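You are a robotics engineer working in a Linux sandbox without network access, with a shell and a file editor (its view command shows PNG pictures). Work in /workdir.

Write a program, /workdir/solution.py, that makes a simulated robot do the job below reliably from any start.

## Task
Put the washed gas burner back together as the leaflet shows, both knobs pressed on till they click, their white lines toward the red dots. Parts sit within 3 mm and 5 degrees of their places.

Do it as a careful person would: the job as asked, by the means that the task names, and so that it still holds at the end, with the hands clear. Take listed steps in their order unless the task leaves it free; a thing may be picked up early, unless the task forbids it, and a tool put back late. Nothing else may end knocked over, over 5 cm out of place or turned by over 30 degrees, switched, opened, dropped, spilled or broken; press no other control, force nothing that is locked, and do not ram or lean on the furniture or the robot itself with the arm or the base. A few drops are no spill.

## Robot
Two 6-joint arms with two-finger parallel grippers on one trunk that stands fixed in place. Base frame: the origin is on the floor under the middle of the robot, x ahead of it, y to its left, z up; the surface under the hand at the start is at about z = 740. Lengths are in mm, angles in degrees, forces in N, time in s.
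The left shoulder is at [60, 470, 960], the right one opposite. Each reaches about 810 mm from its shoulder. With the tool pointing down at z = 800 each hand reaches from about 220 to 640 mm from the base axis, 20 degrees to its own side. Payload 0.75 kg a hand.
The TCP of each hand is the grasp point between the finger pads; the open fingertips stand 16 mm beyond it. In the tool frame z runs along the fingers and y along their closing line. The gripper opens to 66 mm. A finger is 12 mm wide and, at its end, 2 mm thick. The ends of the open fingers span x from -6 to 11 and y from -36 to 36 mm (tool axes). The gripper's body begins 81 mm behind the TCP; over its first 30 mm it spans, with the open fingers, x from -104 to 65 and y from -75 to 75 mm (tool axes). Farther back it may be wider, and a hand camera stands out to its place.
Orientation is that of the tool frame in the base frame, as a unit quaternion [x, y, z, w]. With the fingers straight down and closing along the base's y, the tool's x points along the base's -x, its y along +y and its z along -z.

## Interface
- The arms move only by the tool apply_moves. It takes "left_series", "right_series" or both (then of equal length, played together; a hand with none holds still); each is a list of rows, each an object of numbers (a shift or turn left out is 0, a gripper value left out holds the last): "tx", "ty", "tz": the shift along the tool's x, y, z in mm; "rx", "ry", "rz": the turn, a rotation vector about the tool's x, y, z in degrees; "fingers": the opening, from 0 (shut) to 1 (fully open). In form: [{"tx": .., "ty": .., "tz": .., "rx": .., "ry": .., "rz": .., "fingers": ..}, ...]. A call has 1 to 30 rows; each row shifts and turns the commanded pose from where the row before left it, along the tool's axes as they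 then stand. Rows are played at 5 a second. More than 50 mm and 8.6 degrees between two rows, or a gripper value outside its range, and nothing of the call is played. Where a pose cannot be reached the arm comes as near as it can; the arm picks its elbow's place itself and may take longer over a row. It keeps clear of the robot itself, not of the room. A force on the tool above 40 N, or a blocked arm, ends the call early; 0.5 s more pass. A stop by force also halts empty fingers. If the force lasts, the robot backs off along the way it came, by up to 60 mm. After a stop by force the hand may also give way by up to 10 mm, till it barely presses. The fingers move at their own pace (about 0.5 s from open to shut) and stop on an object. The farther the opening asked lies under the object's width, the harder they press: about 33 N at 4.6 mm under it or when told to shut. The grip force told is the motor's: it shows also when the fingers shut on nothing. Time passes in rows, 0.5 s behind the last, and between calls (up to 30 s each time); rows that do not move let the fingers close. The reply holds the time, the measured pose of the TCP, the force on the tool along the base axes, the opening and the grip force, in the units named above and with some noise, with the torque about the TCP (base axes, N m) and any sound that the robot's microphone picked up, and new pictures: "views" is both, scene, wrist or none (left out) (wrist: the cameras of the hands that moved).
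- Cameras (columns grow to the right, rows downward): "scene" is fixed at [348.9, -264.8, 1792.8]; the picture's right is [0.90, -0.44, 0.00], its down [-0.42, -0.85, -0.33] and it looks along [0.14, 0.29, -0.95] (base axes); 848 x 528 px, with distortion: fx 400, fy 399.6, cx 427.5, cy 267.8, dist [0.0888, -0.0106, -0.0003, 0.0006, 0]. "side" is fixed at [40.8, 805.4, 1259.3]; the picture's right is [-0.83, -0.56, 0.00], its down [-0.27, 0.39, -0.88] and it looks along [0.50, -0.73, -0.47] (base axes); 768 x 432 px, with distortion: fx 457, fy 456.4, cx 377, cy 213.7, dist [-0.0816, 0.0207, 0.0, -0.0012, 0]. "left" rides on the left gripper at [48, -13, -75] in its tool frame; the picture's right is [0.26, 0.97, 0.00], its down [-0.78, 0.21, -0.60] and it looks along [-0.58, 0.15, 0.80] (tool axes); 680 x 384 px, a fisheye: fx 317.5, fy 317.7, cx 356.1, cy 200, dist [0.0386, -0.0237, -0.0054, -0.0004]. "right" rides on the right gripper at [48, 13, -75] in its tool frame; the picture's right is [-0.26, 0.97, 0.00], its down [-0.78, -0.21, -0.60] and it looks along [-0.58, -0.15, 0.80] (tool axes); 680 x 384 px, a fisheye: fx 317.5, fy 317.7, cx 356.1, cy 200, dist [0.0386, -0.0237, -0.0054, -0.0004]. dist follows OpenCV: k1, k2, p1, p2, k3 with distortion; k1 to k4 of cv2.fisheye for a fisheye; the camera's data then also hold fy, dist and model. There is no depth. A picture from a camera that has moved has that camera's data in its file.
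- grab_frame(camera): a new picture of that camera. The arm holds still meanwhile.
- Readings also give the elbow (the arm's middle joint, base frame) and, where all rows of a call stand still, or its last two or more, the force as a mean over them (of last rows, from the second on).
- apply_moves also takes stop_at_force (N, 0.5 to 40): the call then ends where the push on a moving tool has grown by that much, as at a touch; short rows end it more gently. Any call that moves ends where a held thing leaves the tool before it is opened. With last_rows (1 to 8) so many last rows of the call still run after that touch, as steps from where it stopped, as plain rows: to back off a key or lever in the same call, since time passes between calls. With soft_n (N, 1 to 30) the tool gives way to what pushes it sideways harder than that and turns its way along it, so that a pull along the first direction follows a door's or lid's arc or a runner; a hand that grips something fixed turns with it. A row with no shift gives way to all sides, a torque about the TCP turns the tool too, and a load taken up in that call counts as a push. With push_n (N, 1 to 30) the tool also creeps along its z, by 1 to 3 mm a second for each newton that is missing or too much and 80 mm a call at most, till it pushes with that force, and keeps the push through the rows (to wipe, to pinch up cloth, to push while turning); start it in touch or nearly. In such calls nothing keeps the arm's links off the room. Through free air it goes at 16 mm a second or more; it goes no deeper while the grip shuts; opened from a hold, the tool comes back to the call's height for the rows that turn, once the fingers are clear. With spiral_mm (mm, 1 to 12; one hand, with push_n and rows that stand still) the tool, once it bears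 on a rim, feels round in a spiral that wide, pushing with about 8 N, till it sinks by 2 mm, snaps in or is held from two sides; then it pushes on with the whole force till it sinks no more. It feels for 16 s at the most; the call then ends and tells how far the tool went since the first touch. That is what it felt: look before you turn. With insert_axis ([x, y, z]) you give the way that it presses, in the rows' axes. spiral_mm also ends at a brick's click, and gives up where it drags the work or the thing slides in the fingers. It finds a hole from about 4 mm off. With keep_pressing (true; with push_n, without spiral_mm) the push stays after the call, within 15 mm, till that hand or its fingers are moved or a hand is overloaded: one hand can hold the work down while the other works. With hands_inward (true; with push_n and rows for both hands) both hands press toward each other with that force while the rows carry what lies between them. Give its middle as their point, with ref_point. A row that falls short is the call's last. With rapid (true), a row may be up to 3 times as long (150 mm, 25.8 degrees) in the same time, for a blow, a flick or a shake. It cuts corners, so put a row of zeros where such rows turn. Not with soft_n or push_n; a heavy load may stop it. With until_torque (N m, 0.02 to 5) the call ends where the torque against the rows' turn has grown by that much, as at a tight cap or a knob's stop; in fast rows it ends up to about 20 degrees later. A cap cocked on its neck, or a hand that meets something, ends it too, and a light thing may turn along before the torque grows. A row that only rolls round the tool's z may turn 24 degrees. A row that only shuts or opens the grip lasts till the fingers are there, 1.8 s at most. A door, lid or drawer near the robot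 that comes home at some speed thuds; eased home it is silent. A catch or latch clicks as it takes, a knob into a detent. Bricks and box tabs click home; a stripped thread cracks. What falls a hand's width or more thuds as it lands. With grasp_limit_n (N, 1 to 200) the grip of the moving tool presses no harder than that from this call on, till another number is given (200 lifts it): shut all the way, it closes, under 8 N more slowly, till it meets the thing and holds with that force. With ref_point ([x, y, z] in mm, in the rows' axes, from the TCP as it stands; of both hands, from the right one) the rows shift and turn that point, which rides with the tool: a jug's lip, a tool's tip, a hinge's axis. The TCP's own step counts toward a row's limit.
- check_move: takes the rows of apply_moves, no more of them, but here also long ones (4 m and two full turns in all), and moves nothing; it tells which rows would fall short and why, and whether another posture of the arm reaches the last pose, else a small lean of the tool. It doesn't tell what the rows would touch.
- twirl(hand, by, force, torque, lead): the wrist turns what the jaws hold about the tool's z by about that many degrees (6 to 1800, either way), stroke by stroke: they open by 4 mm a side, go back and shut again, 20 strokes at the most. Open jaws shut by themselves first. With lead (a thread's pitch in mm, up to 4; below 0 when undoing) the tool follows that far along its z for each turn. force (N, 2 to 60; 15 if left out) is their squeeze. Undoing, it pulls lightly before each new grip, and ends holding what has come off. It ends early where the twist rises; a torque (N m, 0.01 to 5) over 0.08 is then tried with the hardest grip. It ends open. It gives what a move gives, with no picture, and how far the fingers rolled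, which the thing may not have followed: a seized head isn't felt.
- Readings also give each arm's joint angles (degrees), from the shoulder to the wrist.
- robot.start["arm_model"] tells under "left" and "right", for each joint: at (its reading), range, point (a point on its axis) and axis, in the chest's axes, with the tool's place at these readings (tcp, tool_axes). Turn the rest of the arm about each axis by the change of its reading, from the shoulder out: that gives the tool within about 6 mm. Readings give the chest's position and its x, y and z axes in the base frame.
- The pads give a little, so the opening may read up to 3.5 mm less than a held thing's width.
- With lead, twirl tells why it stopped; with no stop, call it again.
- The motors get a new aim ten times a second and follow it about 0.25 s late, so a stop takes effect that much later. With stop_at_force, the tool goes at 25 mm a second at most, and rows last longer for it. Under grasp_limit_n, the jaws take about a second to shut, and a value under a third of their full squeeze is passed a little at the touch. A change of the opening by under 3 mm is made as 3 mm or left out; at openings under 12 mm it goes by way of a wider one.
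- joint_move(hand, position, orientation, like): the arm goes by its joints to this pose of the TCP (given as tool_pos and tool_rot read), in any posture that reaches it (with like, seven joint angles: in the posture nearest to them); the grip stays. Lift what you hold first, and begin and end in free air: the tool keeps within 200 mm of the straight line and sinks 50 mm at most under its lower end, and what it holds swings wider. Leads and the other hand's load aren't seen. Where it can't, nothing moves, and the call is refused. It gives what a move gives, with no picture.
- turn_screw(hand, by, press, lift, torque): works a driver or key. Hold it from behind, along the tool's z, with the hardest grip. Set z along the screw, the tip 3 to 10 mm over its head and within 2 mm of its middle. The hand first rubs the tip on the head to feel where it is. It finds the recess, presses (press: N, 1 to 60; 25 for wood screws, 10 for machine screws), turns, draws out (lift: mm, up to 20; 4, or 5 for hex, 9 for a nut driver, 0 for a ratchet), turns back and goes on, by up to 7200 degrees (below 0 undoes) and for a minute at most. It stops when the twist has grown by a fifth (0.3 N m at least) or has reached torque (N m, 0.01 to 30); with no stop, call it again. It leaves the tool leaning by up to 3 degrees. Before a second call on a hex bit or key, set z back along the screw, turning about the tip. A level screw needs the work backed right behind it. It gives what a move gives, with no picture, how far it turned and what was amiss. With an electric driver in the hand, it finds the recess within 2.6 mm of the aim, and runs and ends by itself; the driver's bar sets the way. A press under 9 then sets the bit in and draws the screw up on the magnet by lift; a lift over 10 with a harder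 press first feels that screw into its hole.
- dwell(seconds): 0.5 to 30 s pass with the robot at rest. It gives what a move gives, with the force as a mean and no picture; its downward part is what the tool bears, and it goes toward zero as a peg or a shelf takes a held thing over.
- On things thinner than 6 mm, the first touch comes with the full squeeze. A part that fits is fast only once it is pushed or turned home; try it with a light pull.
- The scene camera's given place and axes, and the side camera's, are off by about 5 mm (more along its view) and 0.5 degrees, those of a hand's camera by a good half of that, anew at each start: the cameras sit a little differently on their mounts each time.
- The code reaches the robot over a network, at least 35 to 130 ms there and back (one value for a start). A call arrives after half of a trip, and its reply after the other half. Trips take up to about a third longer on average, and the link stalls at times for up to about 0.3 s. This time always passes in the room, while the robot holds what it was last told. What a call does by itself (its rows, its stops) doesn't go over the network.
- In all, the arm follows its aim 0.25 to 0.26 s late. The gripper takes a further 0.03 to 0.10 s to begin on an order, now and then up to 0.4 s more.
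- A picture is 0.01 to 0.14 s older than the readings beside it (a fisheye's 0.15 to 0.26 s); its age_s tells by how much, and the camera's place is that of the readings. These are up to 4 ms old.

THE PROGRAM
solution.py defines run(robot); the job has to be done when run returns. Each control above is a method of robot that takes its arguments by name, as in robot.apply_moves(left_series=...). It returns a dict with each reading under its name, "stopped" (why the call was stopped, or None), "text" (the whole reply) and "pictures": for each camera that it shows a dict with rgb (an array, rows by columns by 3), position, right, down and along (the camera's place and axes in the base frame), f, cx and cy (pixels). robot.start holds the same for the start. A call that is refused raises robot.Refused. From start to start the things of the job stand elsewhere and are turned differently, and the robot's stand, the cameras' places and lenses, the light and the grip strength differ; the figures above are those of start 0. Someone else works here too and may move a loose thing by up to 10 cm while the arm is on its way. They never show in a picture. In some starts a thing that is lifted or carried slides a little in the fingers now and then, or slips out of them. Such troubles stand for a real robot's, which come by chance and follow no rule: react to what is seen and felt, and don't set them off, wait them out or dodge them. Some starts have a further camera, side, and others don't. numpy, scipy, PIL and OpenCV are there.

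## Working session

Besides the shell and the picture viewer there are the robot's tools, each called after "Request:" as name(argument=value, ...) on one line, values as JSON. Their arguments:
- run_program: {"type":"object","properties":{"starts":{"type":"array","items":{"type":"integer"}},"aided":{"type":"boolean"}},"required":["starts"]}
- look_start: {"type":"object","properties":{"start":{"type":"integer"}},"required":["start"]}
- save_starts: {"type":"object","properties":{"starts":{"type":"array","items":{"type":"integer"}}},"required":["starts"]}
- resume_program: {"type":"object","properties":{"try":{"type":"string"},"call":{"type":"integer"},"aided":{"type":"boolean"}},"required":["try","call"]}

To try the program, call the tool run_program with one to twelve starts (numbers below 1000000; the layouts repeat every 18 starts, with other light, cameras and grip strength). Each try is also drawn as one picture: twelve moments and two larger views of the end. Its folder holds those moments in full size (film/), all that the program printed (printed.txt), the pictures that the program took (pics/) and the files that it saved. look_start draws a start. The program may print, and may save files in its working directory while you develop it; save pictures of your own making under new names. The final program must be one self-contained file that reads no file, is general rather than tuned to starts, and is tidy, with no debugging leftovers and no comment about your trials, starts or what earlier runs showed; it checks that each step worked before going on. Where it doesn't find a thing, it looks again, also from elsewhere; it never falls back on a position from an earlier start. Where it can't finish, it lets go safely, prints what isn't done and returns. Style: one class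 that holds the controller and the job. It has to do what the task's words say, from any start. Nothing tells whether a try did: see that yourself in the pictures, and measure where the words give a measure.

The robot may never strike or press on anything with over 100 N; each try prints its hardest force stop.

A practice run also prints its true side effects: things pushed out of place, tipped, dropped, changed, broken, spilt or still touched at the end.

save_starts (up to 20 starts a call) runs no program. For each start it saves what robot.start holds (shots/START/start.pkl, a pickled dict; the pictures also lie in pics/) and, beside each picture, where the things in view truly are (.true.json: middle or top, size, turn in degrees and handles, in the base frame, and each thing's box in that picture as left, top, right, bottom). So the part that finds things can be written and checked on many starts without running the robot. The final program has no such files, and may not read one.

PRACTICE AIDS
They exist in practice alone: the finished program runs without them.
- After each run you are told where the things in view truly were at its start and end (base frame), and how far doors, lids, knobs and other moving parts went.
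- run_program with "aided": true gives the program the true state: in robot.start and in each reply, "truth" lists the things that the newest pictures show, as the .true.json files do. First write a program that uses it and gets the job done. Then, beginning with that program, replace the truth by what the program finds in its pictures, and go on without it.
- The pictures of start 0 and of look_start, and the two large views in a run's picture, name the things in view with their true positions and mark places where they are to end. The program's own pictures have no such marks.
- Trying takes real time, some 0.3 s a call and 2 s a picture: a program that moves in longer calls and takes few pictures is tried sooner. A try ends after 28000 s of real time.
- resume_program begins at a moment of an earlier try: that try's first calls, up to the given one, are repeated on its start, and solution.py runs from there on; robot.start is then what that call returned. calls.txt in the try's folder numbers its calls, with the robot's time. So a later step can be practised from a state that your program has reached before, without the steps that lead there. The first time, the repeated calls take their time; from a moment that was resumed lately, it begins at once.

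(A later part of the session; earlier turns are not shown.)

```bash
cd /workdir; sed -n 1,440p src/d_job.py
```

```text
# -------------------------------------------------------------------------------------------- job

ROW = ('tx', 'ty', 'tz', 'rx', 'ry', 'rz')
FULL_OPENING = 66.0
DOWN = np.array([0, 0, -1.0])
STRIDE = 3.0           # one step of a slow approach
HOVER = 16             # the gap under a part at the last look before it goes in
REGRASP = 4.0          # what one more grasp costs in a plan
MEETING = shift(380, 0, 1070)   # where a part goes from hand to hand
STANDOFF = 80          # how far from their grasps the hands start and end that
SIDES = {'left': 1, 'right': -1}
PARKED = {'left': shift(290, 620, 1010) @ pointing(30, 0),
          'right': shift(290, -620, 1010) @ pointing(-30, 0)}

# What is calibrated: for each arm six joint offsets and the twist of its camera, then the base.
ARM_SIGMAS = [1, 1, 1, 3, 3, 3, 2.5, 2.5, 4, 0.35, 0.35, 0.35]
BASE_SIGMAS = [25, 25, 0.7, 5]
VIEW_SIGMAS = [0.3, 0.3, 0.3, 0.08, 0.08, 0.08]   # what is left unexplained in each picture

BODY_POINTS = cloud(BASE_BODY + GAS_INLET, 10)
BASE_POINTS = np.vstack([cloud(BASE, 5), BODY_POINTS[BODY_POINTS[:, 2] > -45]])
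RIM_POINTS, HOLDER_POINTS = cloud(TRAY_RIM, 4), cloud(HOLDER)
LEAFLET_POINTS, STAND_POINTS = cloud(LEAFLET, 20), cloud(ROBOT_STAND, 20)

# The leaflet's order: each kind of part with its seat in the base's axes.
STEPS = [(BOWL, np.eye(4)), *((TUBE, at) for at in NOZZLES), (HEAD, shift(0, 0, 12)),
         (RING, shift(0, 0, 47.3)), (CROWN, shift(0, 0, 47.3)), (CAP, shift(0, 0, 66)),
         *((PRONG, at) for at in SOCKETS), *((KNOB, at) for at in SPINDLES)]

# Each kind, how many there are, and the tray (left or right) about which they are sought first.
STOCK = [(BOWL, 1, 0), (HEAD, 1, 0), (TUBE, 2, 0), (KNOB, 2, 0),
         (RING, 1, 1), (PRONG, 4, 1), (CROWN, 1, 1), (CAP, 1, 1)]


class Setback(Exception):
    """A step did not work out."""


class BurnerJob:
    """Calibrates both arms on the burner's base, then fits the parts one by one."""

    def __init__(self, robot):
        self.robot = robot
        self.arms = [self._new_arm(name, first) for name, first in (('left', 0), ('right', 12))]
        self.state = np.r_[np.zeros(24), 500, 0, PLATE, 0]
        self.cov = np.diag(np.array(2 * ARM_SIGMAS + BASE_SIGMAS, float) ** 2)
        self.prior, self.views = None, []
        self.scene_fix = np.eye(4)
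        self.trays, self.leaflet = [], None
        self.parts, self.pass_tables = [], {}
        self.clicked = False

    def _new_arm(self, name, first):
        start = self.robot.start
        arm = Record(name=name, joint_slots=np.s_[first:first + 6],
                     camera_slots=np.s_[first + 6:first + 12], bias=np.zeros(6), held=None,
                     adrift=False)
        self._read(arm, start)
        arm.command = arm.joints
        arm.mount = between(forward(name, arm.joints), camera_pose(start['pictures'][name]))
        return arm

    # ---------------------------------------------------------------------------------- the robot

    @staticmethod
    def _read(arm, reply):
        """Takes over the readings; the joint angles are sharpened by the tool's finer one."""
        arm.angles = list(reply[arm.name + '_joint angles'])
        joints = np.delete(arm.angles, 2) * JOINT_SIGNS[arm.name]
        rates = jacobian(arm.name, joints)
        miss = reply[arm.name + '_tool_pos'] - forward(arm.name, joints)[:3, 3]
        arm.joints = joints + rates.T @ np.linalg.solve(rates @ rates.T + 6 * np.eye(3), miss)
        arm.opening = reply[arm.name + '_opening']
        arm.push = reply[arm.name + '_contact_force'][2]

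    def _tool(self, arm, joints=None):
        joints = arm.joints if joints is None else joints
        return forward(arm.name, joints + self.state[arm.joint_slots])

    def _joints(self, arm, tool):
        return backward(arm.name, tool) - self.state[arm.joint_slots]

    def _mount(self, arm):
        return arm.mount @ twist(self.state[arm.camera_slots])

    def _miss(self, arm, goal, point):
        """How far a point that rides with the tool is from where the tool's goal puts it."""
        return (goal - self._tool(arm))[:3] @ np.r_[point, 1]

    def _play(self, arm, commands, opening=None, rest=1):
        """Sends the arm through these joint commands and minds what it holds."""
        chain = [arm.command]
        for command in commands:
            step = untwist(between(*forward(arm.name, np.array([chain[-1], command]))))
            pieces = int(max(np.linalg.norm(step[:3]) / 46, np.linalg.norm(step[3:]) / 8)) + 1
            chain += list(np.linspace(chain[-1], command, pieces + 1)[1:])
        poses = forward(arm.name, np.array(chain + [chain[-1]] * rest))
        rows = [dict(zip(ROW, step)) for step in untwist(between(poses[:-1], poses[1:])).tolist()]
        if opening is not None:
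            rows[len(commands) // 3]['fingers'] = float(np.clip(opening / FULL_OPENING, 0, 1))
        for first in range(0, len(rows), 30):
            try:
                reply = self.robot.apply_moves(**{arm.name + '_series': rows[first:first + 30]})
            except self.robot.Refused as refusal:
                arm.command, arm.adrift = arm.joints, True
                raise Setback(f'a move of the {arm.name} arm was refused ({refusal})') from None
            self._read(arm, reply)
            self.clicked |= 'snap' in reply['text']
            halted = reply['stopped'] or 'out of reach' in reply['text']
            arm.command, arm.adrift = arm.joints if halted else chain[-1], arm.adrift or halted
            self._mind_load(arm, reply)
            if halted:
                short = untwist(between(forward(arm.name, arm.joints), poses[-1]))
                if reply['stopped'] or (np.abs(short) > (25, 25, 25, 6, 6, 6)).any():
                    raise Setback(f'the {arm.name} arm was halted ({reply["stopped"] or "reach"})')
                break

    def _mind_load(self, arm, reply):
        part = arm.held
        if part:
            part.pose = self._tool(arm) @ part.grip
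            if arm.opening < 0.4 * part.hold.width or 'left the tool' in (reply['stopped'] or ''):
                arm.held, part.dropped = None, True
                part.pose = self._grounded(part.kind, part.pose)
                raise Setback(f'the {part.kind.name} slipped out of the hand')

    def _follow(self, arm, path, opening=None):
        """Moves along a path of joint angles, each command led ahead by the joint's lag.

        What is left of the lag at the end goes into the arm's bias for the next moves.
        """
        path = np.vstack([arm.joints, path])
        steps = untwist(between(*(forward(arm.name, ends) for ends in (path[:-1], path[1:]))))
        length = np.r_[0, np.cumsum(np.maximum(np.linalg.norm(steps[:, :3], axis=1) / 36,
                                               np.linalg.norm(steps[:, 3:], axis=1) / 7) + 1e-9)]
        eased = 1 - np.cos(np.linspace(0, np.pi, int(1.57 * length[-1] + 0.8) + 2))
        path = np.array([np.interp(eased / 2 * length[-1], length, q) for q in path.T]).T
        sags, plays = lags(arm.name, path)
        lead, way, turned_at, commands = arm.command - path[0] - sags[0], np.zeros(6), path[0], []
        for k in range(1, len(path)):
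            ahead = path[min(k + 2, len(path) - 1)] - path[k - 1]
            turning = (np.abs(ahead) > 0.025) & (np.sign(ahead) != way)
            turned_at = np.where(turning, path[k - 1], turned_at)
            way = np.where(turning, np.sign(ahead), way)
            lead = np.where(way, arm.bias + way * plays[k], lead)
            commands += [path[n] + sags[n] + lead for n in range(k - (k == 1), k + 1)]
        self._play(arm, commands, opening)
        say('   move', arm.name, len(commands), 'miss', (self._tool(arm) - self._tool(arm, path[-1]))[:3, 3], 'dq', arm.joints - path[-1], 'mid', arm.bias)  #D
        if arm.adrift:
            self._command(arm, commands[-1])
        else:
            slid = (arm.joints - turned_at) * way > 0.3
            arm.bias = arm.bias + 0.4 * slid * np.clip(path[-1] - arm.joints, -0.6, 0.6)

    def _command(self, arm, joints):
        """Sets the command outright, which makes it known exactly again."""
        goal = forward(arm.name, joints)
        spin = Rotation.from_matrix(goal[:3, :3]).as_quat()
        try:
            reply = self.robot.joint_move(hand=arm.name, position=goal[:3, 3].tolist(),
                                          orientation=spin.tolist(), like=arm.angles)
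        except self.robot.Refused:
            return
        self._read(arm, reply)
        arm.command, arm.adrift = arm.joints if reply['stopped'] else joints, False
        self._mind_load(arm, reply)

    def _straight(self, arm, start, goal):
        """Joint angles along the straight way between two tool poses."""
        step = untwist(between(start, goal))
        return self._joints(arm, start @ twist(np.linspace(0, 1, 9)[1:, None] * step))

    def _move(self, arm, goal):
        self._follow(arm, self._straight(arm, self._tool(arm), goal))

    def _creep(self, arm, goal, point, way, force=None):
        """Moves a point that rides with the tool along a line to its goal, in corrected steps.

        It gives up where something holds it back. Given a force for each distance from the goal,
        it goes on till it presses that hard or clicks. Returns the way that the point took.
        """
        tool, misses, stalled = self._tool(arm), [self._miss(arm, goal, point)], 0.0
        sag, play = lags(arm.name, arm.joints)
        pace = self._joints(arm, shift(STRIDE * way) @ tool) - arm.joints
        sense = np.sign(pace) * (np.abs(pace) > 0.04) * (0, 1, 1, 0, 0, 0)
        loose = sense * (arm.joints + sag + arm.bias - arm.command) + 0.75 * play
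        command, self.clicked = arm.command + sense * np.maximum(loose, 0), False
        for _ in range(50):
            ahead = misses[-1] @ way
            if self.clicked or ahead < (-10 if force else 0.9):
                break
            stride = STRIDE if force else np.clip(ahead, 1.5, STRIDE)
            step = stride * way + 0.45 * (misses[-1] - ahead * way) * (stalled < 6)
            command = backward(arm.name, shift(step) @ forward(arm.name, command))
            self._play(arm, [command], rest=0)
            misses.append(self._miss(arm, goal, point))
            stalled = max(stalled + stride - 1.5 * (ahead - misses[-1] @ way), 0)
            say('   creep', -misses[-1], 'stalled', float(stalled), 'push', arm.push)  #D
            limit = force(misses[-1] @ way) if force else 7
            if stalled > 6 + 1.5 * limit or stalled > 2 and arm.push > limit:
                break
        return -np.array(misses)

    def _raised(self, arm, tool, height):
        """The tool pose lifted to a height, and drawn in as far as its reach then asks."""
        lifted = shift(0, 0, max(height - tool[2, 3], 0)) @ tool
        wrist = lifted[:3, 3] - HAND_LENGTH * lifted[:3, 2] - SHOULDERS[arm.name]
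        excess = np.hypot(*wrist[:2]) - np.sqrt(max(597 ** 2 - wrist[2] ** 2, 0))
        return shift(*-unit(wrist[:2]) * max(excess, 0), 0) @ lifted

    def _travel(self, arm, goal, opening=None):
        """Goes up, across and down to a tool pose, high enough to clear everything."""
        start, points = self._tool(arm), self._obstacles(arm.held)
        load = arm.held and (arm.held.grip, arm.held.kind.low, arm.held.kind.high)
        wide = max(arm.opening, opening or 0)
        best = None
        for lift in (0, 25, 50, 80, 120, 170):
            height = max(start[2, 3], goal[2, 3]) + lift
            up, over = self._raised(arm, start, height), self._raised(arm, goal, height)
            across = np.linspace(self._joints(arm, up), self._joints(arm, over), 24)
            tools = self._tool(arm, across)
            gap = np.minimum(clearance(tools, points, 0, wide, load), self._headroom(tools, wide))
            if best is None or gap.min() > best + 3:
                best = gap.min()
                path = [self._straight(arm, start, up), across, self._straight(arm, over, goal)]
            if best > 25:
                break
        self._follow(arm, np.clip(np.vstack(path), LOWEST_JOINTS - 4, HIGHEST_JOINTS + 2), opening)

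    def _park(self, *arms):
        """Takes the arms out of the way."""
        for arm in arms:
            goal = PARKED[arm.name]
            if np.linalg.norm((forward(arm.name, arm.joints) - goal)[:3, 3]) > 40:
                arm.adrift = arm.adrift or not arm.held
                self._travel(arm, self._tool(arm, backward(arm.name, goal)),
                             None if arm.held else FULL_OPENING)

    def _other(self, arm):
        return self.arms[arm is self.arms[0]]

    # ----------------------------------------------------------------------------------- the room

    @property
    def base(self):
        return shift(self.state[24:27]) @ turn('z', self.state[27])

    @property
    def holders(self):
        return [part.home for part in self.parts if part.kind is PRONG]

    def _floor(self, points):
        """The height of what lies under each point: the plate, a tray or the table."""
        heights = np.full(points.shape[:-1], TABLE)
        for pose, mesh, top in [*((tray, TRAY[0], TRAY_FLOOR) for tray in self.trays),
                                (self.base, BASE_BODY[0], PLATE)]:
            own = apply(np.linalg.inv(pose), points)[..., :2]
            inside = (own > mesh.points.min(0)[:2]) & (own < mesh.points.max(0)[:2])
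            heights[inside.all(-1)] = top
        return heights + self.state[26] - PLATE

    def _grounded(self, kind, pose):
        """The pose moved up or down till the part rests on what lies under it."""
        points = apply(pose, kind.skin.data)
        return shift(0, 0, self._floor(points.mean(0)[None])[0] - points[:, 2].min()) @ pose

    def _headroom(self, tools, opening):
        """How far the hand stays above the floor; the fingertips may come 8 mm closer."""
        corners = apply(tools, hand_corners(opening))
        heights = corners[..., 2] - self._floor(corners)
        heights[:, -4:] += 8 * (heights[:, -4:] > 0.8)
        return heights.min(1)

    def _obstacles(self, part=None, pose=None):
        """Points on all that is in the way but the part and, at a pose, what seats it there."""
        others = [other for other in self.parts if other is not part]
        seats = np.vstack([apply(self.base, BASE_POINTS),
                           *(apply(holder, HOLDER_POINTS) for holder in self.holders),
                           *(apply(other.pose, other.kind.points) for other in others
                             if other.seat is not None)])
        if pose is not None:
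            gaps, _ = part.kind.skin.query(apply(np.linalg.inv(pose), seats), distance_upper_bound=6)
            seats = seats[gaps > 5]
        clouds = [STAND_POINTS, seats, *(apply(tray, RIM_POINTS) for tray in self.trays),
                  *(apply(other.pose, other.kind.points) for other in others if other.seat is None)]
        if self.leaflet is not None:
            clouds.append(apply(self.leaflet, LEAFLET_POINTS))
        return np.vstack(clouds)

    def _screens(self, thing=None):
        """The shapes that may hide a thing, or the base if no thing is named."""
        screens = [(part.kind.shape[:1], part.pose) for part in self.parts
                   if part is not thing and not part.dropped]
        if thing is not None:
            screens += [(BASE_BODY + BASE[:5], self.base), *((HOLDER, at) for at in self.holders)]
        return screens

    # ------------------------------------------------------------------------------------ looking

    def _look(self, arm):
        shot = self.robot.grab_frame(camera=arm.name)['pictures'][arm.name]
        picture = develop(shot, self._tool(arm) @ self._mount(arm))
        mask_fingers(picture, self._mount(arm), arm.opening)
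        picture.arm, picture.joints = arm, arm.joints
        return picture

    def _overview(self):
        self._park(*self.arms)
        shot = self.robot.grab_frame(camera='scene')['pictures']['scene']
        return develop(shot, self.scene_fix @ camera_pose(shot))

    def _viewpoints(self, arm, target, distance, margin=22, aim=0):
        """Tool poses from which the hand's camera faces a point, and how awkward each is."""
        turns = np.array([pointing(yaw, lean) for yaw in range(0, 360, 20)
                          for lean in (-35, -20, -5, 10, 25, 40)])
        sights = (turns @ self._mount(arm) @ turn('x', aim))[:, :3]
        tools = shift(target - distance * sights[..., 2] - sights[..., 3]) @ turns
        costs = strain(self._joints(arm, tools))
        gaps = np.minimum(clearance(tools, self._obstacles(), 0, FULL_OPENING),
                          self._headroom(tools, FULL_OPENING))
        return tools, np.where(gaps > margin, costs, np.inf)

    def _look_down(self, pose, distance, sight=(0, 0, 1)):
        """A picture of a place, taken by the hand that best looks along a way given in its axes."""
        choices = []
        for arm in self.arms:
            tools, costs = self._viewpoints(arm, pose[:3, 3], distance, aim=18)
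            sights = (between(pose, tools) @ self._mount(arm) @ turn('x', 18))[:, :3, 2]
            costs += 4 * np.linalg.norm(np.abs(sights) - sight, axis=1)
            costs += np.abs(self._joints(arm, tools) - arm.joints)[:, 5] / 150
            costs += np.linalg.norm(pose[:3, 3] - SHOULDERS[arm.name]) / 50
            choices.append((np.inf if arm.held else costs.min(), arm, tools[costs.argmin()]))
        cost, arm, tool = min(choices, key=lambda choice: choice[0])
        if cost == np.inf:
            return None
        self._park(self._other(arm))
        self._travel(arm, tool, FULL_OPENING)
        return self._look(arm)

    def _base_views(self, arm, joints):
        """The base's pose in a camera's axes, and how it changes with the calibrated values."""
        states = self.state + 1e-3 * np.vstack([np.zeros(28), np.eye(28)])
        cameras = (forward(arm.name, joints + states[:, arm.joint_slots]) @ arm.mount
                   @ twist(states[:, arm.camera_slots]))
        views = between(cameras, shift(states[:, 24:27]) @ turn('z', states[:, 27]))
        return views[0], untwist(between(views[0], views[1:])).T / 1e-3

    def _measure_base(self, picture, search=0):
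        """Measures the base in a hand's picture and refines the calibration with it.

        Returns the base's pose as this picture shows it, or None where it does not show it.
        """
        view, rates = self._base_views(picture.arm, picture.joints)
        noise = spread(VIEW_SIGMAS, np.linalg.inv(view))
        cov, start, screens = rates @ self.cov @ rates.T + noise, None, self._screens()
        if search:
            stances = shift(0, 0, self.state[26]) @ turn('z', self.state[27] + np.arange(-9, 10, 3))
            places = scan(picture, BASE, stances, self.state[24:26], (search, search), 4, 1)
            if not places:
                return None
            start = match_marks(picture, BASE, self.base, cov, places[0][1], screens)
        result = fit(picture, BASE, self.base, cov, start, screens, (3, 2, 1.5))
        say('base', picture.arm.name, result.quality, result.count, untwist(between(self.base, result.pose)))  #D
        if result.quality < 0.5 or result.count < (120 if search else 25):
            return None
        soften = np.linalg.inv(np.eye(6) + result.info @ noise)
        seen = between(picture.pose, result.pose)
        self.views.append(Record(arm=picture.arm, joints=picture.joints, seen=seen,
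                                 info=soften @ result.info, pull=soften @ result.pull))
        self._adjust()
        picture.pose = self._tool(picture.arm, picture.joints) @ self._mount(picture.arm)
        return picture.pose @ seen

    def _adjust(self):
        """Solves for the calibration that best explains all views of the base."""
        first, weight = self.prior
        for _ in range(3):
            info, pull = weight.copy(), weight @ (first - self.state)
            for view in self.views:
                expected, rates = self._base_views(view.arm, view.joints)
                info += rates.T @ view.info @ rates
                pull += rates.T @ (view.info @ untwist(between(expected, view.seen)) + view.pull)
            step = np.linalg.solve(info, pull)
            self.state = self.state + step
            if np.abs(step).max() < 0.3:
                break
        self.cov = np.linalg.inv(info)

    def _calibrate(self, arm):
        """Looks at the base from well-spread orientations of the hand."""
        self._park(self._other(arm))
        used, good = [], 0
        for attempt in range(14):
            target = apply(self.base, np.array([(-55., 0, 0)]))[0]
            distance = (200, 250)[attempt % 2] if good else 270
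            tools, costs = self._viewpoints(arm, target, distance, 25 if good > 1 else 45)
            if used:
                apart = [np.linalg.norm(untwist(between(tool, tools))[:, 3:], axis=1) for tool in used]
                costs -= np.minimum(np.min(apart, 0), 90) / 15
            if costs.min() < np.inf:
                used.append(tools[costs.argmin()])
                self._travel(arm, used[-1], FULL_OPENING)
                good += self._measure_base(self._look(arm), 70 if good < 4 else 0) is not None
            if good == 7:
                return
        raise Setback(f'the {arm.name} camera does not find the base')

    def _measure(self, part, picture, least=0.5):
        """Refines a resting part's pose with a picture. Returns whether the picture shows it."""
        cov = part.cov + spread([1.5, 1.5, 0.5, 0.2, 0.2, 1])
        result = hunt(picture, part.kind.shape, part.pose, cov, self._screens(part))
        say('measure', part.kind.name, result.quality, result.count, result.pose[:3, 3], heading(result.pose), float(tilt(result.pose)), (result.pose - part.pose)[:3, 3])  #D
        if result.quality < least or result.count < 20:
            return False
        spin = 0 if part.kind in KEYED else heading(between(part.pose, result.pose))
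        part.pose, part.cov = result.pose @ turn('z', -spin), result.cov
        return True

    def _measure_held(self, arm, picture):
        """Measures how the part sits in the hand; it is taken to have slid only where that shows."""
        part = arm.held
        part.pose, screens = self._tool(arm) @ part.grip, self._screens(part)
        pad, sway = np.linalg.inv(part.grip) @ PAD, 6 if part.kind in (BOWL, RING) else 1.5
        part.cov = spread([1, 0.7, 1, sway / 2, 1.5, sway / 2], pad)
        best = fit(picture, part.kind.shape, part.pose, part.cov, None, screens)
        steady = best.quality  #D
        for scale in (1, 2.5):
            cov = spread([2 * scale, 0.8, 2 * scale, sway, 6 * scale, sway], pad)
            cov += spread([0, 0, 3 * scale, 0, 0, 0], np.linalg.inv(part.pose))
            slid = hunt(picture, part.kind.shape, part.pose, cov, screens)
            if slid.quality > best.quality + 0.1 * scale and slid.count > 0.6 * best.count:
                best = slid
            if best.quality > 0.65:
                break
        say('held', steady, best.quality, best.count, untwist(between(part.pose, best.pose)), 'opening', arm.opening)  #D
        if best.quality > 0.5 and best.count > 20:
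            spin = 0 if part.kind in KEYED else heading(between(part.pose, best.pose))
            part.pose, part.cov = best.pose @ turn('z', -spin), best.cov
            part.grip = between(self._tool(arm), part.pose)
```

```bash
cd /workdir; sed -n 441,889p src/d_job.py; cat src/e_run.py
```

```text
    def _measure_placed(self, part, seat, picture):
        """Measures a part that was let go on its seat. Returns whether the picture shows it."""
        kind = part.kind
        self._measure_base(picture)
        place, screens = self.base @ seat, self._screens(part)
        if kind not in KEYED:
            place = place @ turn('z', heading(between(place, part.pose)))
        part.pose, part.cov = place @ shift(0, 0, 3), spread([4, 4, 5, 5, 5, 5])
        best = fit(picture, kind.shape, place, spread([1, 1, 0.7, 1, 1, 2]), None, screens)
        steady = best.quality  #D
        astray = hunt(picture, kind.shape, part.pose, part.cov, screens)
        if astray.quality > best.quality + 0.15 and astray.count > 0.6 * best.count:
            best = astray
        say('placed', kind.name, steady, best.quality, best.count, untwist(between(place, best.pose)))  #D
        shown = best.quality > 0.55 and best.count > 20
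        if shown:
            part.pose = best.pose
        return shown

    def _sits(self, part, seat):
        """Whether the part, as last measured, is down on its seat: one that is cocked stands proud."""
        off, points = between(self.base @ seat, part.pose), part.kind.points
        rise = (apply(off, points) - points)[:, 2].max()
        say('sits', float(rise), off[:3, 3], float(tilt(off)), heading(off))  #D
        return (rise < 3.5 and np.hypot(*off[:2, 3]) < 6 and tilt(off) < 6
                and (part.kind not in KEYED or abs(heading(off)) < 4.5))

    # ------------------------------------------------------------------------------------ finding

    def _find_base(self, picture):
        stances = shift(0, 0, PLATE) @ turn('z', np.arange(-20, 21, 5))
        _, pose = scan(picture, BASE, stances, (500, 0), (220, 280), 4, 1)[0]
        pose = fit(picture, BASE, pose, spread([5, 5, 0.01, 0.01, 0.01, 4]), reaches=(3, 2, 1.5)).pose
        self.state[24:] = *pose[:3, 3], heading(pose)
        self.prior = self.state.copy(), np.linalg.inv(self.cov)

    def _find_fixtures(self, picture):
        x, y = self.state[24:26]
        stances = shift(0, 0, TABLE) @ turn('z', np.arange(-15, 16, 3))
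        self.trays = []
        for side in (1, -1):
            _, pose = scan(picture, TRAY, stances, (x - 20, y + side * 310), (130, 120), 5, 1)[0]
            self.trays.append(fit(picture, TRAY, pose, spread([8, 8, 0.1, 0.1, 0.1, 2]),
                                  others=[(BASE_BODY, self.base)]).pose)
        stances = shift(0, 0, TABLE + 2) @ turn('z', np.arange(-24, 25, 3))
        merit, pose = scan(picture, LEAFLET, stances, (x + 230, y), (80, 200), 8, 1)[0]
        self.leaflet = pose if merit > 0.4 else shift(x + 190, y, TABLE)

    def _sightings(self, part, picture, centre, extent, count):
        """Likely poses of a part within a rectangle, best first; known things are passed over."""
        kind, places = part.kind, []
        for level in (TRAY_FLOOR, PLATE)[:1 + part.dropped]:
            for shape, stances in ((kind.marks, kind.upright), (kind.shape, kind.fallen)):
                if stances is kind.upright or part.dropped:
                    found = scan(picture, shape, shift(0, 0, level) @ stances, centre, extent, 3, 9)
                    places += [(merit, level, pose) for merit, pose in found]
        poses = [self._grounded(kind, pose)
                 for _, level, pose in sorted(places, key=lambda place: -place[0])
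                 if abs(self._floor(apply(pose, kind.middle))[0] - level) < 10
                 and self._vacant(part, pose)]
        return poses[:count]

    def _vacant(self, part, pose):
        """Whether a part could be at a pose, as nothing else is known to be there."""
        middle = apply(pose, part.kind.middle)
        taken = [(apply(self.base, GAS_INLET[0].points.mean(0)[None]), 45),
                 *((apply(other.pose, other.kind.middle), 15)
                   for other in self.parts if other is not part and other.known)]
        return all(np.linalg.norm((middle - at)[0, :2]) > room for at, room in taken)

    def _survey(self, picture):
        """Takes a first guess at each part's place from the scene camera."""
        for kind, count, tray in STOCK:
            centre = self.trays[tray][:2, 3] + (50, 0)
            for _ in range(count):
                part = Record(kind=kind, seat=None, known=True, dropped=False, touched=False, clicked=False,
                              spurned=np.zeros((2, kind.grasps[..., 0, 0].size)))
                poses = self._sightings(part, picture, centre, (230, 200), 1)
                self._suppose(part, poses[0] if poses else self.trays[tray])
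                part.home = part.pose
                self.parts.append(part)

    @staticmethod
    def _suppose(part, pose):
        """Gives a part a rough pose. A prong hangs a little to its arm's side in a holder."""
        if part.dropped:
            part.pose, part.cov = pose, spread([4, 4, 4, 5, 5, 8])
        elif part.kind is PRONG:
            part.pose, part.cov = pose @ shift(0, 0, 0.4) @ turn('y', -2.3), spread([5, 5, 0.7, 1, 1, 8])
        else:
            part.pose, part.cov = pose, spread([5, 5, 0.7, 0.3, 0.3, 8])

    def _take_stock(self, picture, centre, wanted):
        """Measures the tray and the loose parts about a place, and seeks those that have gone."""
        nearest = int(np.argmin([np.linalg.norm(tray[:2, 3] - centre) for tray in self.trays]))
        for sigma in (10, 45):
            cov = spread([sigma, sigma, 0.3, 0.1, 0.1, 1.5])
            result = hunt(picture, TRAY, self.trays[nearest], cov, self._screens(TRAY))
            say('tray', result.quality, result.count, (result.pose - self.trays[nearest])[:2, 3])  #D
            if result.quality > 0.6 + sigma / 200 and result.count > 70:
                self.trays[nearest] = result.pose
                break
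        near = [part for part in self.parts if part.seat is None and part is not wanted
                and np.linalg.norm(part.pose[:2, 3] - centre) < 110]
        near = [wanted, *(part for part in near if self._in_view(part, picture))]
        for part in near:
            part.known = not part.dropped and self._measure(part, picture)
        for part in near:
            before = part.pose, part.cov
            for pose in [] if part.known else self._sightings(part, picture, centre, (130, 130), 4):
                self._suppose(part, pose)
                part.known = self._measure(part, picture, 0.68) and self._vacant(part, part.pose)
                if part.known:
                    break
                part.pose, part.cov = before
            part.dropped &= not part.known
            if part.known and not part.touched:
                part.home = self._grounded(part.kind, upright(part.pose))

    def _in_view(self, part, picture):
        """Whether the picture would show enough of a part at its pose to measure it."""
        points = outline(picture, part.kind.shape, part.pose, 3, self._screens(part)).points
        uv = project(picture, apply(between(picture.pose, part.pose), points))
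        return pixel(picture.free, uv).sum() > 28

    def _places(self, part):
        """Where to look for a part: where it was, where the scene camera suggests, then all over."""
        yield part.pose
        centre = self.state[24:26]
        for _ in range(2):
            yield from self._sightings(part, self._overview(), centre, (300, 560), 3)
            part.dropped = True
        for y, x in product((150, 300, 450, 0, -150, -300, -450), (340, 500, 660)):
            yield self._grounded(part.kind, shift(x, centre[1] + y, 0))

    def _locate(self, part):
        """Finds a part with a hand's camera, and measures it and what stands around it."""
        kind = part.kind
        for pose in self._places(part):
            for _ in range(2):
                spot = upright(pose @ shift(kind.middle[0]))
                sight = (0.45, 0.55, 0.7) if kind is PRONG and not part.dropped else (0, 0, 1)
                picture = self._look_down(spot, 160 + 0.6 * (kind.high - kind.low).max(), sight)
                if picture is None:
                    break
                self._take_stock(picture, spot[:2, 3], part)
                if not part.known:
                    break
                if np.linalg.norm((part.pose - pose)[:2, 3]) < 45:
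                    return
                pose = part.pose
        raise Setback(f'the {kind.name} is nowhere to be seen')

    # ----------------------------------------------------------------------------------- planning

    def _handling(self, part, grasps, pose, lift):
        """For each arm, the cost of each grasp of a part at a pose from which it is lifted."""
        kind, points = part.kind, self._obstacles(part, pose)
        points = points[np.linalg.norm(points - pose[:3, 3], axis=1) < 280]
        tools = pose @ grasps
        backs = shift([[(0, 0, -hold.approach)] for hold in kind.holds])
        stages = np.array([tools, tools @ backs, shift(0, 0, lift) @ tools])
        costs = np.array([strain(self._joints(arm, stages)).max(0) for arm in self.arms])
        costs += (tilt(tools @ turn('x', 180)) / 50) ** 2
        for row, hold in enumerate(kind.holds):
            which = costs[:, row].min(0) < np.inf
            if which.any():
                gaps = np.min([clearance(stage[row, which], points, hold.width, hold.opening)
                               for stage in stages]
                              + [self._headroom(tools[row, which], hold.opening) + 3], 0)
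                costs[:, row, which] += np.where(
                    gaps > 0.5, 4 * ramp(gaps, 16, 2.5) ** 2 + 20 * ramp(gaps, 2.5, 0.5), np.inf)
        return costs

    @staticmethod
    def _standoff(arm, tools):
        return shift(0, SIDES[arm.name] * 60, 0) @ tools @ shift(0, 0, -STANDOFF)

    def _pass_table(self, kind):
        """For each left and right grasp, the cost of holding a part with both, and its pose then."""
        if kind.name not in self.pass_tables:
            grasps = kind.grasps.reshape(-1, 4, 4)
            poses = np.tile(MEETING, (1500, 1, 1))
            poses[:, :3, :3] = Rotation.random(len(poses), random_state=0).as_matrix()
            poses = poses @ shift(-kind.middle[0])
            left, right = (np.array([self._meeting_strain(arm, poses @ grasp) for grasp in grasps])
                           for arm in self.arms)
            best = np.array([(row + right).argmin(1) for row in left])
            costs = np.take_along_axis(left, best, 1) + np.take_along_axis(right, best.T, 1).T
            gaps = np.zeros(costs.shape)
            for k, grasp in enumerate(grasps):
                hold = kind.holds[k // len(kind.spins)]
                hand = apply(grasp, hand_points(hold.width + 6))
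                others = np.flatnonzero((costs[k] < np.inf) | (costs[:, k] < np.inf))
                rows = others // len(kind.spins)
                for width, opening in {(other.width, other.opening) for other in kind.holds}:
                    some = others[[kind.holds[row].width == width for row in rows]]
                    if len(some):
                        gaps[k, some] = np.min([
                            clearance(grasps[some] @ shift(0, 0, -back), hand, width, opening)
                            for back in (0, 40)], 0)
            gaps = np.minimum(gaps, gaps.T)
            costs += np.where(gaps > 6, 4 * ramp(gaps, 25, 6) ** 2, np.inf)
            self.pass_tables[kind.name] = costs + REGRASP, poses, best
        return self.pass_tables[kind.name]

    def _meeting_strain(self, arm, tools):
        """How awkward it is to hold a part for the other hand; each has to keep to its side."""
        costs = np.full(len(tools), np.inf, np.float32)
        fair = (tools[:, 1, 2] * SIDES[arm.name] < -0.35) & (tools[:, 2, 2] < 0.2)
        stages = np.array([tools[fair], self._standoff(arm, tools[fair])])
        costs[fair] = strain(self._joints(arm, stages)).max(0) / 2
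        return costs

    def _plan(self, part, seat):
        """The next move on the cheapest way to the seat: to pick, to pass or to put the part."""
        kind, grasps = part.kind, part.kind.grasps.copy()
        holder = next((k for k, arm in enumerate(self.arms) if arm.held is part), None)
        if holder is not None:
            row, column = divmod(part.grasp, len(kind.spins))
            grasps[row] = kind.spins @ np.linalg.inv(part.grip @ kind.spins[column])
        stations = [(seat, kind.entry)]
        tables = [self._handling(part, grasps, seat, kind.entry + HOVER)]
        tolls, risks = (np.repeat(column, len(kind.spins))
                        for column in zip(*((hold.toll, hold.risk) for hold in kind.holds)))
        tolls, risks = tolls + part.spurned, risks + part.spurned
        if holder is None:
            picking = self._handling(part, grasps, part.pose, 35).reshape(2, -1) + risks
        for effort in range(3):
            if effort == 1 and kind is not PRONG:
                turns = range(0, 360, 45) if kind in KEYED else (0,)
                stations += [(part.home @ turn('z', angle), 0) for angle in turns]
                tables += [self._handling(part, grasps, pose, HOVER) for pose, _ in stations[1:]]
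            putting = np.array(tables)
            if kind not in KEYED:
                putting[...] = putting.min(3, keepdims=True)
            putting = putting.reshape(len(tables), 2, -1)
            passing = self._pass_table(kind)[0] if effort == 2 else np.full((1, 1), np.inf)
            onward = putting[0] + tolls
            for _ in range(3):
                taking = onward + risks
                resting = [(table.reshape(2, -1) + taking).min() + REGRASP for table in tables[1:]]
                passes = np.array([passing + taking[1], passing.T + taking[0]])
                options = np.array([putting[0] + tolls, *map(np.add, putting[1:], resting),
                                    np.broadcast_to(passes.min(2), onward.shape)])
                onward = options.min(0)
            cost = (picking + onward).min() if holder is None else onward[holder, part.grasp]
            if cost < (9 if effort == 0 or kind is PRONG else np.inf):
                break
        if cost == np.inf:
            raise Setback(f'no grasp takes the {kind.name} to its place')
        if holder is None:
            hand, grasp = np.unravel_index((picking + onward).argmin(), onward.shape)
            return Record(act=self._pick, arm=self.arms[hand], grasp=grasp, cost=cost)
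        arm, choice = self.arms[holder], options[:, holder, part.grasp].argmin()
        if choice == len(stations):
            grasp = passes[holder, part.grasp].argmin()
            _, poses, best = self._pass_table(kind)
            pose = poses[best[(part.grasp, grasp) if holder == 0 else (grasp, part.grasp)]]
            return Record(act=self._pass, arm=self._other(arm), grasp=grasp, pose=pose, cost=cost)
        pose, entry = stations[choice]
        if kind not in KEYED:
            pose = pose @ kind.spins[tables[choice][holder, row].argmin()] @ kind.spins[column].T
        return Record(act=self._set_down if choice else self._put, arm=arm, grasp=part.grasp,
                      pose=pose, cost=cost)

    def _spurn(self, part, move):
        """Makes the grasp of a move that went wrong, and those like it, dearer in later plans."""
        grasps = part.kind.grasps.reshape(-1, 4, 4)
        apart = untwist(between(grasps[move.grasp], grasps)) / (15, 15, 15, 25, 25, 25)
        part.spurned[int(move.arm is self.arms[1])] += 4 * np.exp(-np.sum(apart ** 2, 1))

    def _choose(self, kind, seat):
        """The loose part of a kind that is the easiest to bring to a seat."""
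        def cost(part):
            try:
                return self._plan(part, self.base @ seat).cost
            except Setback:
                return np.inf

        loose = [part for part in self.parts if part.kind is kind and part.seat is None]
        loose = [part for part in loose if part.touched] or loose
        return min(loose, key=cost) if len(loose) > 1 else loose[0]

    # ----------------------------------------------------------------------------------- handling

    def _close_on(self, arm, part, grasp):
        """Brings the open fingers from before a part to one of its grasps and shuts them."""
        kind = part.kind
        hold = kind.holds[grasp // len(kind.spins)]
        goal = part.pose @ kind.grasps.reshape(-1, 4, 4)[grasp]
        self._move(arm, shift(0, 0, 2) @ goal @ shift(0, 0, 10 - hold.approach))
        closed = np.linalg.norm(self._creep(arm, goal, PAD[:3, 3], goal[:3, 2])[-1]) < 4.5
        if closed:
            self._play(arm, [], 0, rest=3)
            closed = max(hold.width - 4.5, 0.4 * hold.width) < arm.opening < hold.width + 2.5
            say('closed', arm.opening, hold.width)  #D
        if not closed:
            self._withdraw(arm, hold, hold.approach)
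            raise Setback(f'the fingers did not close on the {kind.name}')
        slip = untwist(between(self._tool(arm), goal)) * (1, 0, 1, 0, 1, 0)
        part.grip = twist(slip) @ between(goal, part.pose)
        part.grasp, part.hold, part.touched, arm.held = grasp, hold, True, part

    def _withdraw(self, arm, hold, distance):
        """Eases off, opens the fingers and draws them straight back."""
        self._play(arm, [arm.joints + lags(arm.name, arm.joints)[0] + arm.bias])
        arm.held = None
        self._play(arm, [], hold.opening, rest=2)
        self._move(arm, self._tool(arm) @ shift(0, 0, -distance))

    def _pick(self, part, move):
        arm, kind = move.arm, part.kind
        row, column = divmod(move.grasp, len(kind.spins))
        hold, before = kind.holds[row], part.pose
        self._park(self._other(arm))
        goal = part.pose @ kind.grasps[row, column] @ shift(0, 0, -hold.approach)
        self._travel(arm, goal, hold.opening)
        if not self._measure(part, self._look(arm)) or np.linalg.norm((part.pose - before)[:3, 3]) > 6:
            raise Setback(f'the {kind.name} is no longer where it was')
        self._close_on(arm, part, move.grasp)
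        start = self._tool(arm)
        if kind is PRONG or part.pose[2, 3] > PLATE - 10:
            self._creep(arm, shift(0, 0, 18) @ start, part.grip[:3, 3], -DOWN)
        self._move(arm, shift(0, 0, 35) @ start)
        self._measure_held(arm, self._look(arm))

    def _pass(self, part, move):
        taker, giver, kind = move.arm, self._other(move.arm), part.kind
        self._travel(giver, move.pose @ np.linalg.inv(part.grip))
        self._measure_held(giver, self._look(giver))
        row, column = divmod(move.grasp, len(kind.spins))
        goal, hold = part.pose @ kind.grasps[row, column], part.hold
        self._travel(taker, self._standoff(taker, goal), kind.holds[row].opening)
        leaver = taker
        try:
            self._move(taker, goal @ shift(0, 0, -STANDOFF))
            part.pose = self._tool(giver) @ part.grip
            self._close_on(taker, part, move.grasp)
            giver.held, leaver = None, giver
            self._withdraw(giver, hold, STANDOFF)
        finally:
            self._move(leaver, shift(0, SIDES[leaver.name] * 60, 0) @ self._tool(leaver) @ shift(0, 0, -10))
            self._park(leaver)
        self._measure_held(taker, self._look(taker))

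    def _set_down(self, part, move):
        """Stands the part on the spot that it came from."""
        arm = move.arm
        self._travel(arm, shift(0, 0, HOVER) @ move.pose @ np.linalg.inv(part.grip))
        self._measure_held(arm, self._look(arm))
        self._creep(arm, move.pose @ np.linalg.inv(part.grip), part.grip[:3, 3], DOWN, lambda _: 5)
        self._withdraw(arm, part.hold, part.hold.approach)
        self._suppose(part, self._grounded(part.kind, upright(part.pose)))
        self._locate(part)

    def _put(self, part, move):
        """Lowers the part into its seat; where it bears on a rim, lifts it and tries close by."""
        arm, kind, planned = move.arm, part.kind, part.grip
        seat, above, misses = between(self.base, move.pose), shift(0, 0, kind.entry + HOVER), []

        def force(height):
            if height > kind.guided:
                return 5.5
            return 30 if kind is KNOB else 10 if height > 2 else 5.5

        self._travel(arm, above @ move.pose @ np.linalg.inv(part.grip))
        for _ in range(10):
            place = self._sight(arm) @ seat
            if tilt(between(planned, part.grip)) > 7:
                return
            doubt = 2 * place[:2, :3] @ part.cov[:3, :3] @ place[:2, :3].T + np.eye(2)
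            aim = likeliest(doubt, misses)
            goal = shift(*aim, 0) @ place @ np.linalg.inv(part.grip)
            self._move(arm, above @ goal)
            track = self._creep(arm, goal, part.grip[:3, 3], DOWN, force)
            say('inserted', len(misses), aim, untwist(between(place, part.pose)), self.clicked)  #D
            part.clicked = self.clicked
            if part.clicked if kind is KNOB else track[-1, 2] < 3.5:
                self._sight(arm)
                if part.clicked or self._sits(part, seat):
                    self._withdraw(arm, part.hold, part.hold.approach)
                    if self._measure_placed(part, seat, self._look(arm)) and self._sits(part, seat):
                        part.seat = seat
                        return
                    raise Setback(f'the {kind.name} is not seen on its seat')
            misses.append(aim + track[np.argmax(track[:, 2] < track[-1, 2] + 2), :2])
            self._move(arm, above @ shift(0, 0, -track[-1, 2]) @ self._tool(arm))
        raise Setback(f'the {kind.name} does not go in')

    def _sight(self, arm):
        """Measures the base and the held part in one picture. Returns the base's pose in it."""
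        picture = self._look(arm)
        base = self._measure_base(picture)
        self._measure_held(arm, picture)
        return self.base if base is None else base

    # -------------------------------------------------------------------------------- the whole job

    def _prepare(self):
        """Finds everything with the scene camera, then calibrates both arms on the base."""
        picture = self._overview()
        self._find_base(picture)
        self._find_fixtures(picture)
        self._survey(picture)
        seen = self.base
        for arm in self.arms[::-1]:
            self._calibrate(arm)
        say('state', self.state)  #D
        fix = self.scene_fix = self.base @ np.linalg.inv(seen)
        self.trays, self.leaflet = [fix @ pose for pose in self.trays], fix @ self.leaflet
        for part in self.parts:
            part.pose, part.home = fix @ part.pose, fix @ part.home

    def _fit_part(self, kind, seat):
        """Brings a part of a kind to a seat, and starts afresh after each setback."""
        for attempts_left in range(7, -1, -1):
            part, move = next((arm.held for arm in self.arms if arm.held), None), None
            try:
                if part is None:
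                    part = self._choose(kind, seat)
                    self._locate(part)
                    if part.touched and (part.clicked or kind is not KNOB) and self._sits(part, seat):
                        part.seat = seat
                        return
                for _ in range(12):
                    move = self._plan(part, self.base @ seat)
                    say('MOVE', kind.name, move.act.__name__, move.arm.name, move.cost, move.grasp, tilt(kind.grasps.reshape(-1, 4, 4)[move.grasp] @ turn('x', 180)), 'q', move.arm.joints)  #D
                    move.act(part, move)
                    if part.seat is not None:
                        return
                raise Setback(f'the {kind.name} keeps shifting in the hand')
            except Setback as setback:
                say('SETBACK', setback)  #D
                if not attempts_left:
                    raise
                if move is not None:
                    self._spurn(part, move)

    def run(self):
        self._prepare()
        checkpoint(self, 'prepared')  #D
        self.assemble()

    def assemble(self, first=0):
        for number, (kind, seat) in list(enumerate(STEPS))[first:]:
            self._fit_part(kind, seat)
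            checkpoint(self, number)  #D
        self._park(*self.arms)
def run(robot):
    BurnerJob(robot).run()
```

```bash
cd /workdir; ls dev; cat dev/build.py dev/tail.py
```

```text
_x.py
base.pkl
base2.pkl
basepar.pkl
build.py
cmd17_0.pkl
cmd17_5.pkl
common.py
errmodel.py
errmodel2.py
fitbase.py
fitparts.py
fric.py
h_019_start0.pkl
h_019_start12.pkl
h_019_start13.pkl
h_019_start2.pkl
h_019_start3.pkl
h_019_start5.pkl
h_019_start7.pkl
h_019_start9.pkl
harvest.pkl
harvest.py
harvest19.py
lib.py
lib_v5.py
lib_v6.py
lib_v7.py
moved.py
n
replay.py
resume.py
slides.py
stiff.py
t1.py
t2.py
t_cal.py
t_fr.py
t_fr2.py
t_h.py
t_held.py
t_ik.py
t_ik2.py
t_ik3.py
t_l.py
t_lag.py
t_lag2.py
t_lag3.py
t_plan.py
t_scan.py
tail.py
trace.py
vis.py
x
x1.py
x2.py
x3.py
x4.py
xlib.py
import sys,glob,re
mode=sys.argv[1] if len(sys.argv)>1 else 'dev'
parts=[open(f).read().strip('\n') for f in sorted(glob.glob('/workdir/src/[a-e]_*.py'))]
s='\n\n\n'.join(parts)+'\n'
if mode=='final':
    s=''.join(l for l in s.splitlines(True) if not l.rstrip().endswith('#D'))
else:
    s+='\n\n'+open('/workdir/dev/tail.py').read()
    for a in sys.argv[2:]:
        s+='\n'+(open(a).read() if a.endswith('.py') else a)+'\n'
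open('/workdir/solution.py','w').write(s)
compile(s,'solution.py','exec'); print(mode,len(s.splitlines()),'lines')
import pickle, time, traceback, os
np.set_printoptions(precision=2, suppress=True, linewidth=200)
NOTES = open('notes.txt', 'w', buffering=1) if os.path.basename(os.getcwd()) != 'workdir' else None
LIMIT = 2100
class Log:
    def __init__(s): s.f = open('log.pks', 'wb')
    def append(s, x): pickle.dump(x, s.f); s.f.flush()
class Proxy:
    def __init__(s, robot):
        s._r = robot; s.start = robot.start; s.Refused = robot.Refused; s.log = Log(); s.n = 0; s.clock = 0
        s._keep('start', None, robot.start)
    def _keep(s, name, kw, r):
        r = dict(r)
        r['pictures'] = {c: {k: (cv2.imencode('.png', v)[1] if k == 'rgb' else v) for k, v in p.items()} for c, p in (r.get('pictures') or {}).items()}
        s.log.append((name, kw, r)); s.clock = r.get('clock', s.clock)
    def __getattr__(s, name):
        def call(**kw):
            s.n += 1
            if s.clock > LIMIT: raise TimeoutError('dev limit')
            try:
                r = getattr(s._r, name)(**kw)
            except s.Refused as e:
                s.log.append((name, kw, {'refused': str(e)})); say('REFUSED', name, e); raise
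            s._keep(name, kw, r)
            ex = [l for l in r['text'].split('\n') if l and not l.split(':')[0].startswith(('left_', 'right_', 'chest', 'clock', 'truth', 'taken', 'left joints', 'right joints'))]
            if ex: say('   !!', ex)
            return r
        return call
PROXY = None
def say(*a):
    NOTES.write('%4d %5.0f ' % (PROXY.n, PROXY.clock) + ' '.join(('%.2f' % x if isinstance(x, float) else str(x)) for x in a) + '\n')
def checkpoint(job, name):
    d = {k: v for k, v in vars(job).items() if k != 'robot'}; d['pass_tables'] = {}
    CHECK[name] = (PROXY.n, freeze(d)); say('checkpoint', name)
CHECK = {}
KINDS = dict(BOWL=BOWL, TUBE=TUBE, HEAD=HEAD, RING=RING, CROWN=CROWN, CAP=CAP, PRONG=PRONG, KNOB=KNOB)
def freeze(d):
    import io
    class P(pickle.Pickler):
        def persistent_id(s, o):
            for n, k in KINDS.items():
                if o is k: return n
    f = io.BytesIO(); P(f).dump(d); return f.getvalue()
def thaw(b):
    import io
    class U(pickle.Unpickler):
        def persistent_load(s, n): return KINDS[n]
    return U(io.BytesIO(b)).load()
plain_run = run
main = plain_run
def run(robot):
    global PROXY
    PROXY = Proxy(robot)
    try:
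        main(PROXY)
    except Exception:
        say(traceback.format_exc()); print(traceback.format_exc()[-700:])
    finally:
        pickle.dump(CHECK, open('check.pkl', 'wb')); say('cpu', time.process_time())
```

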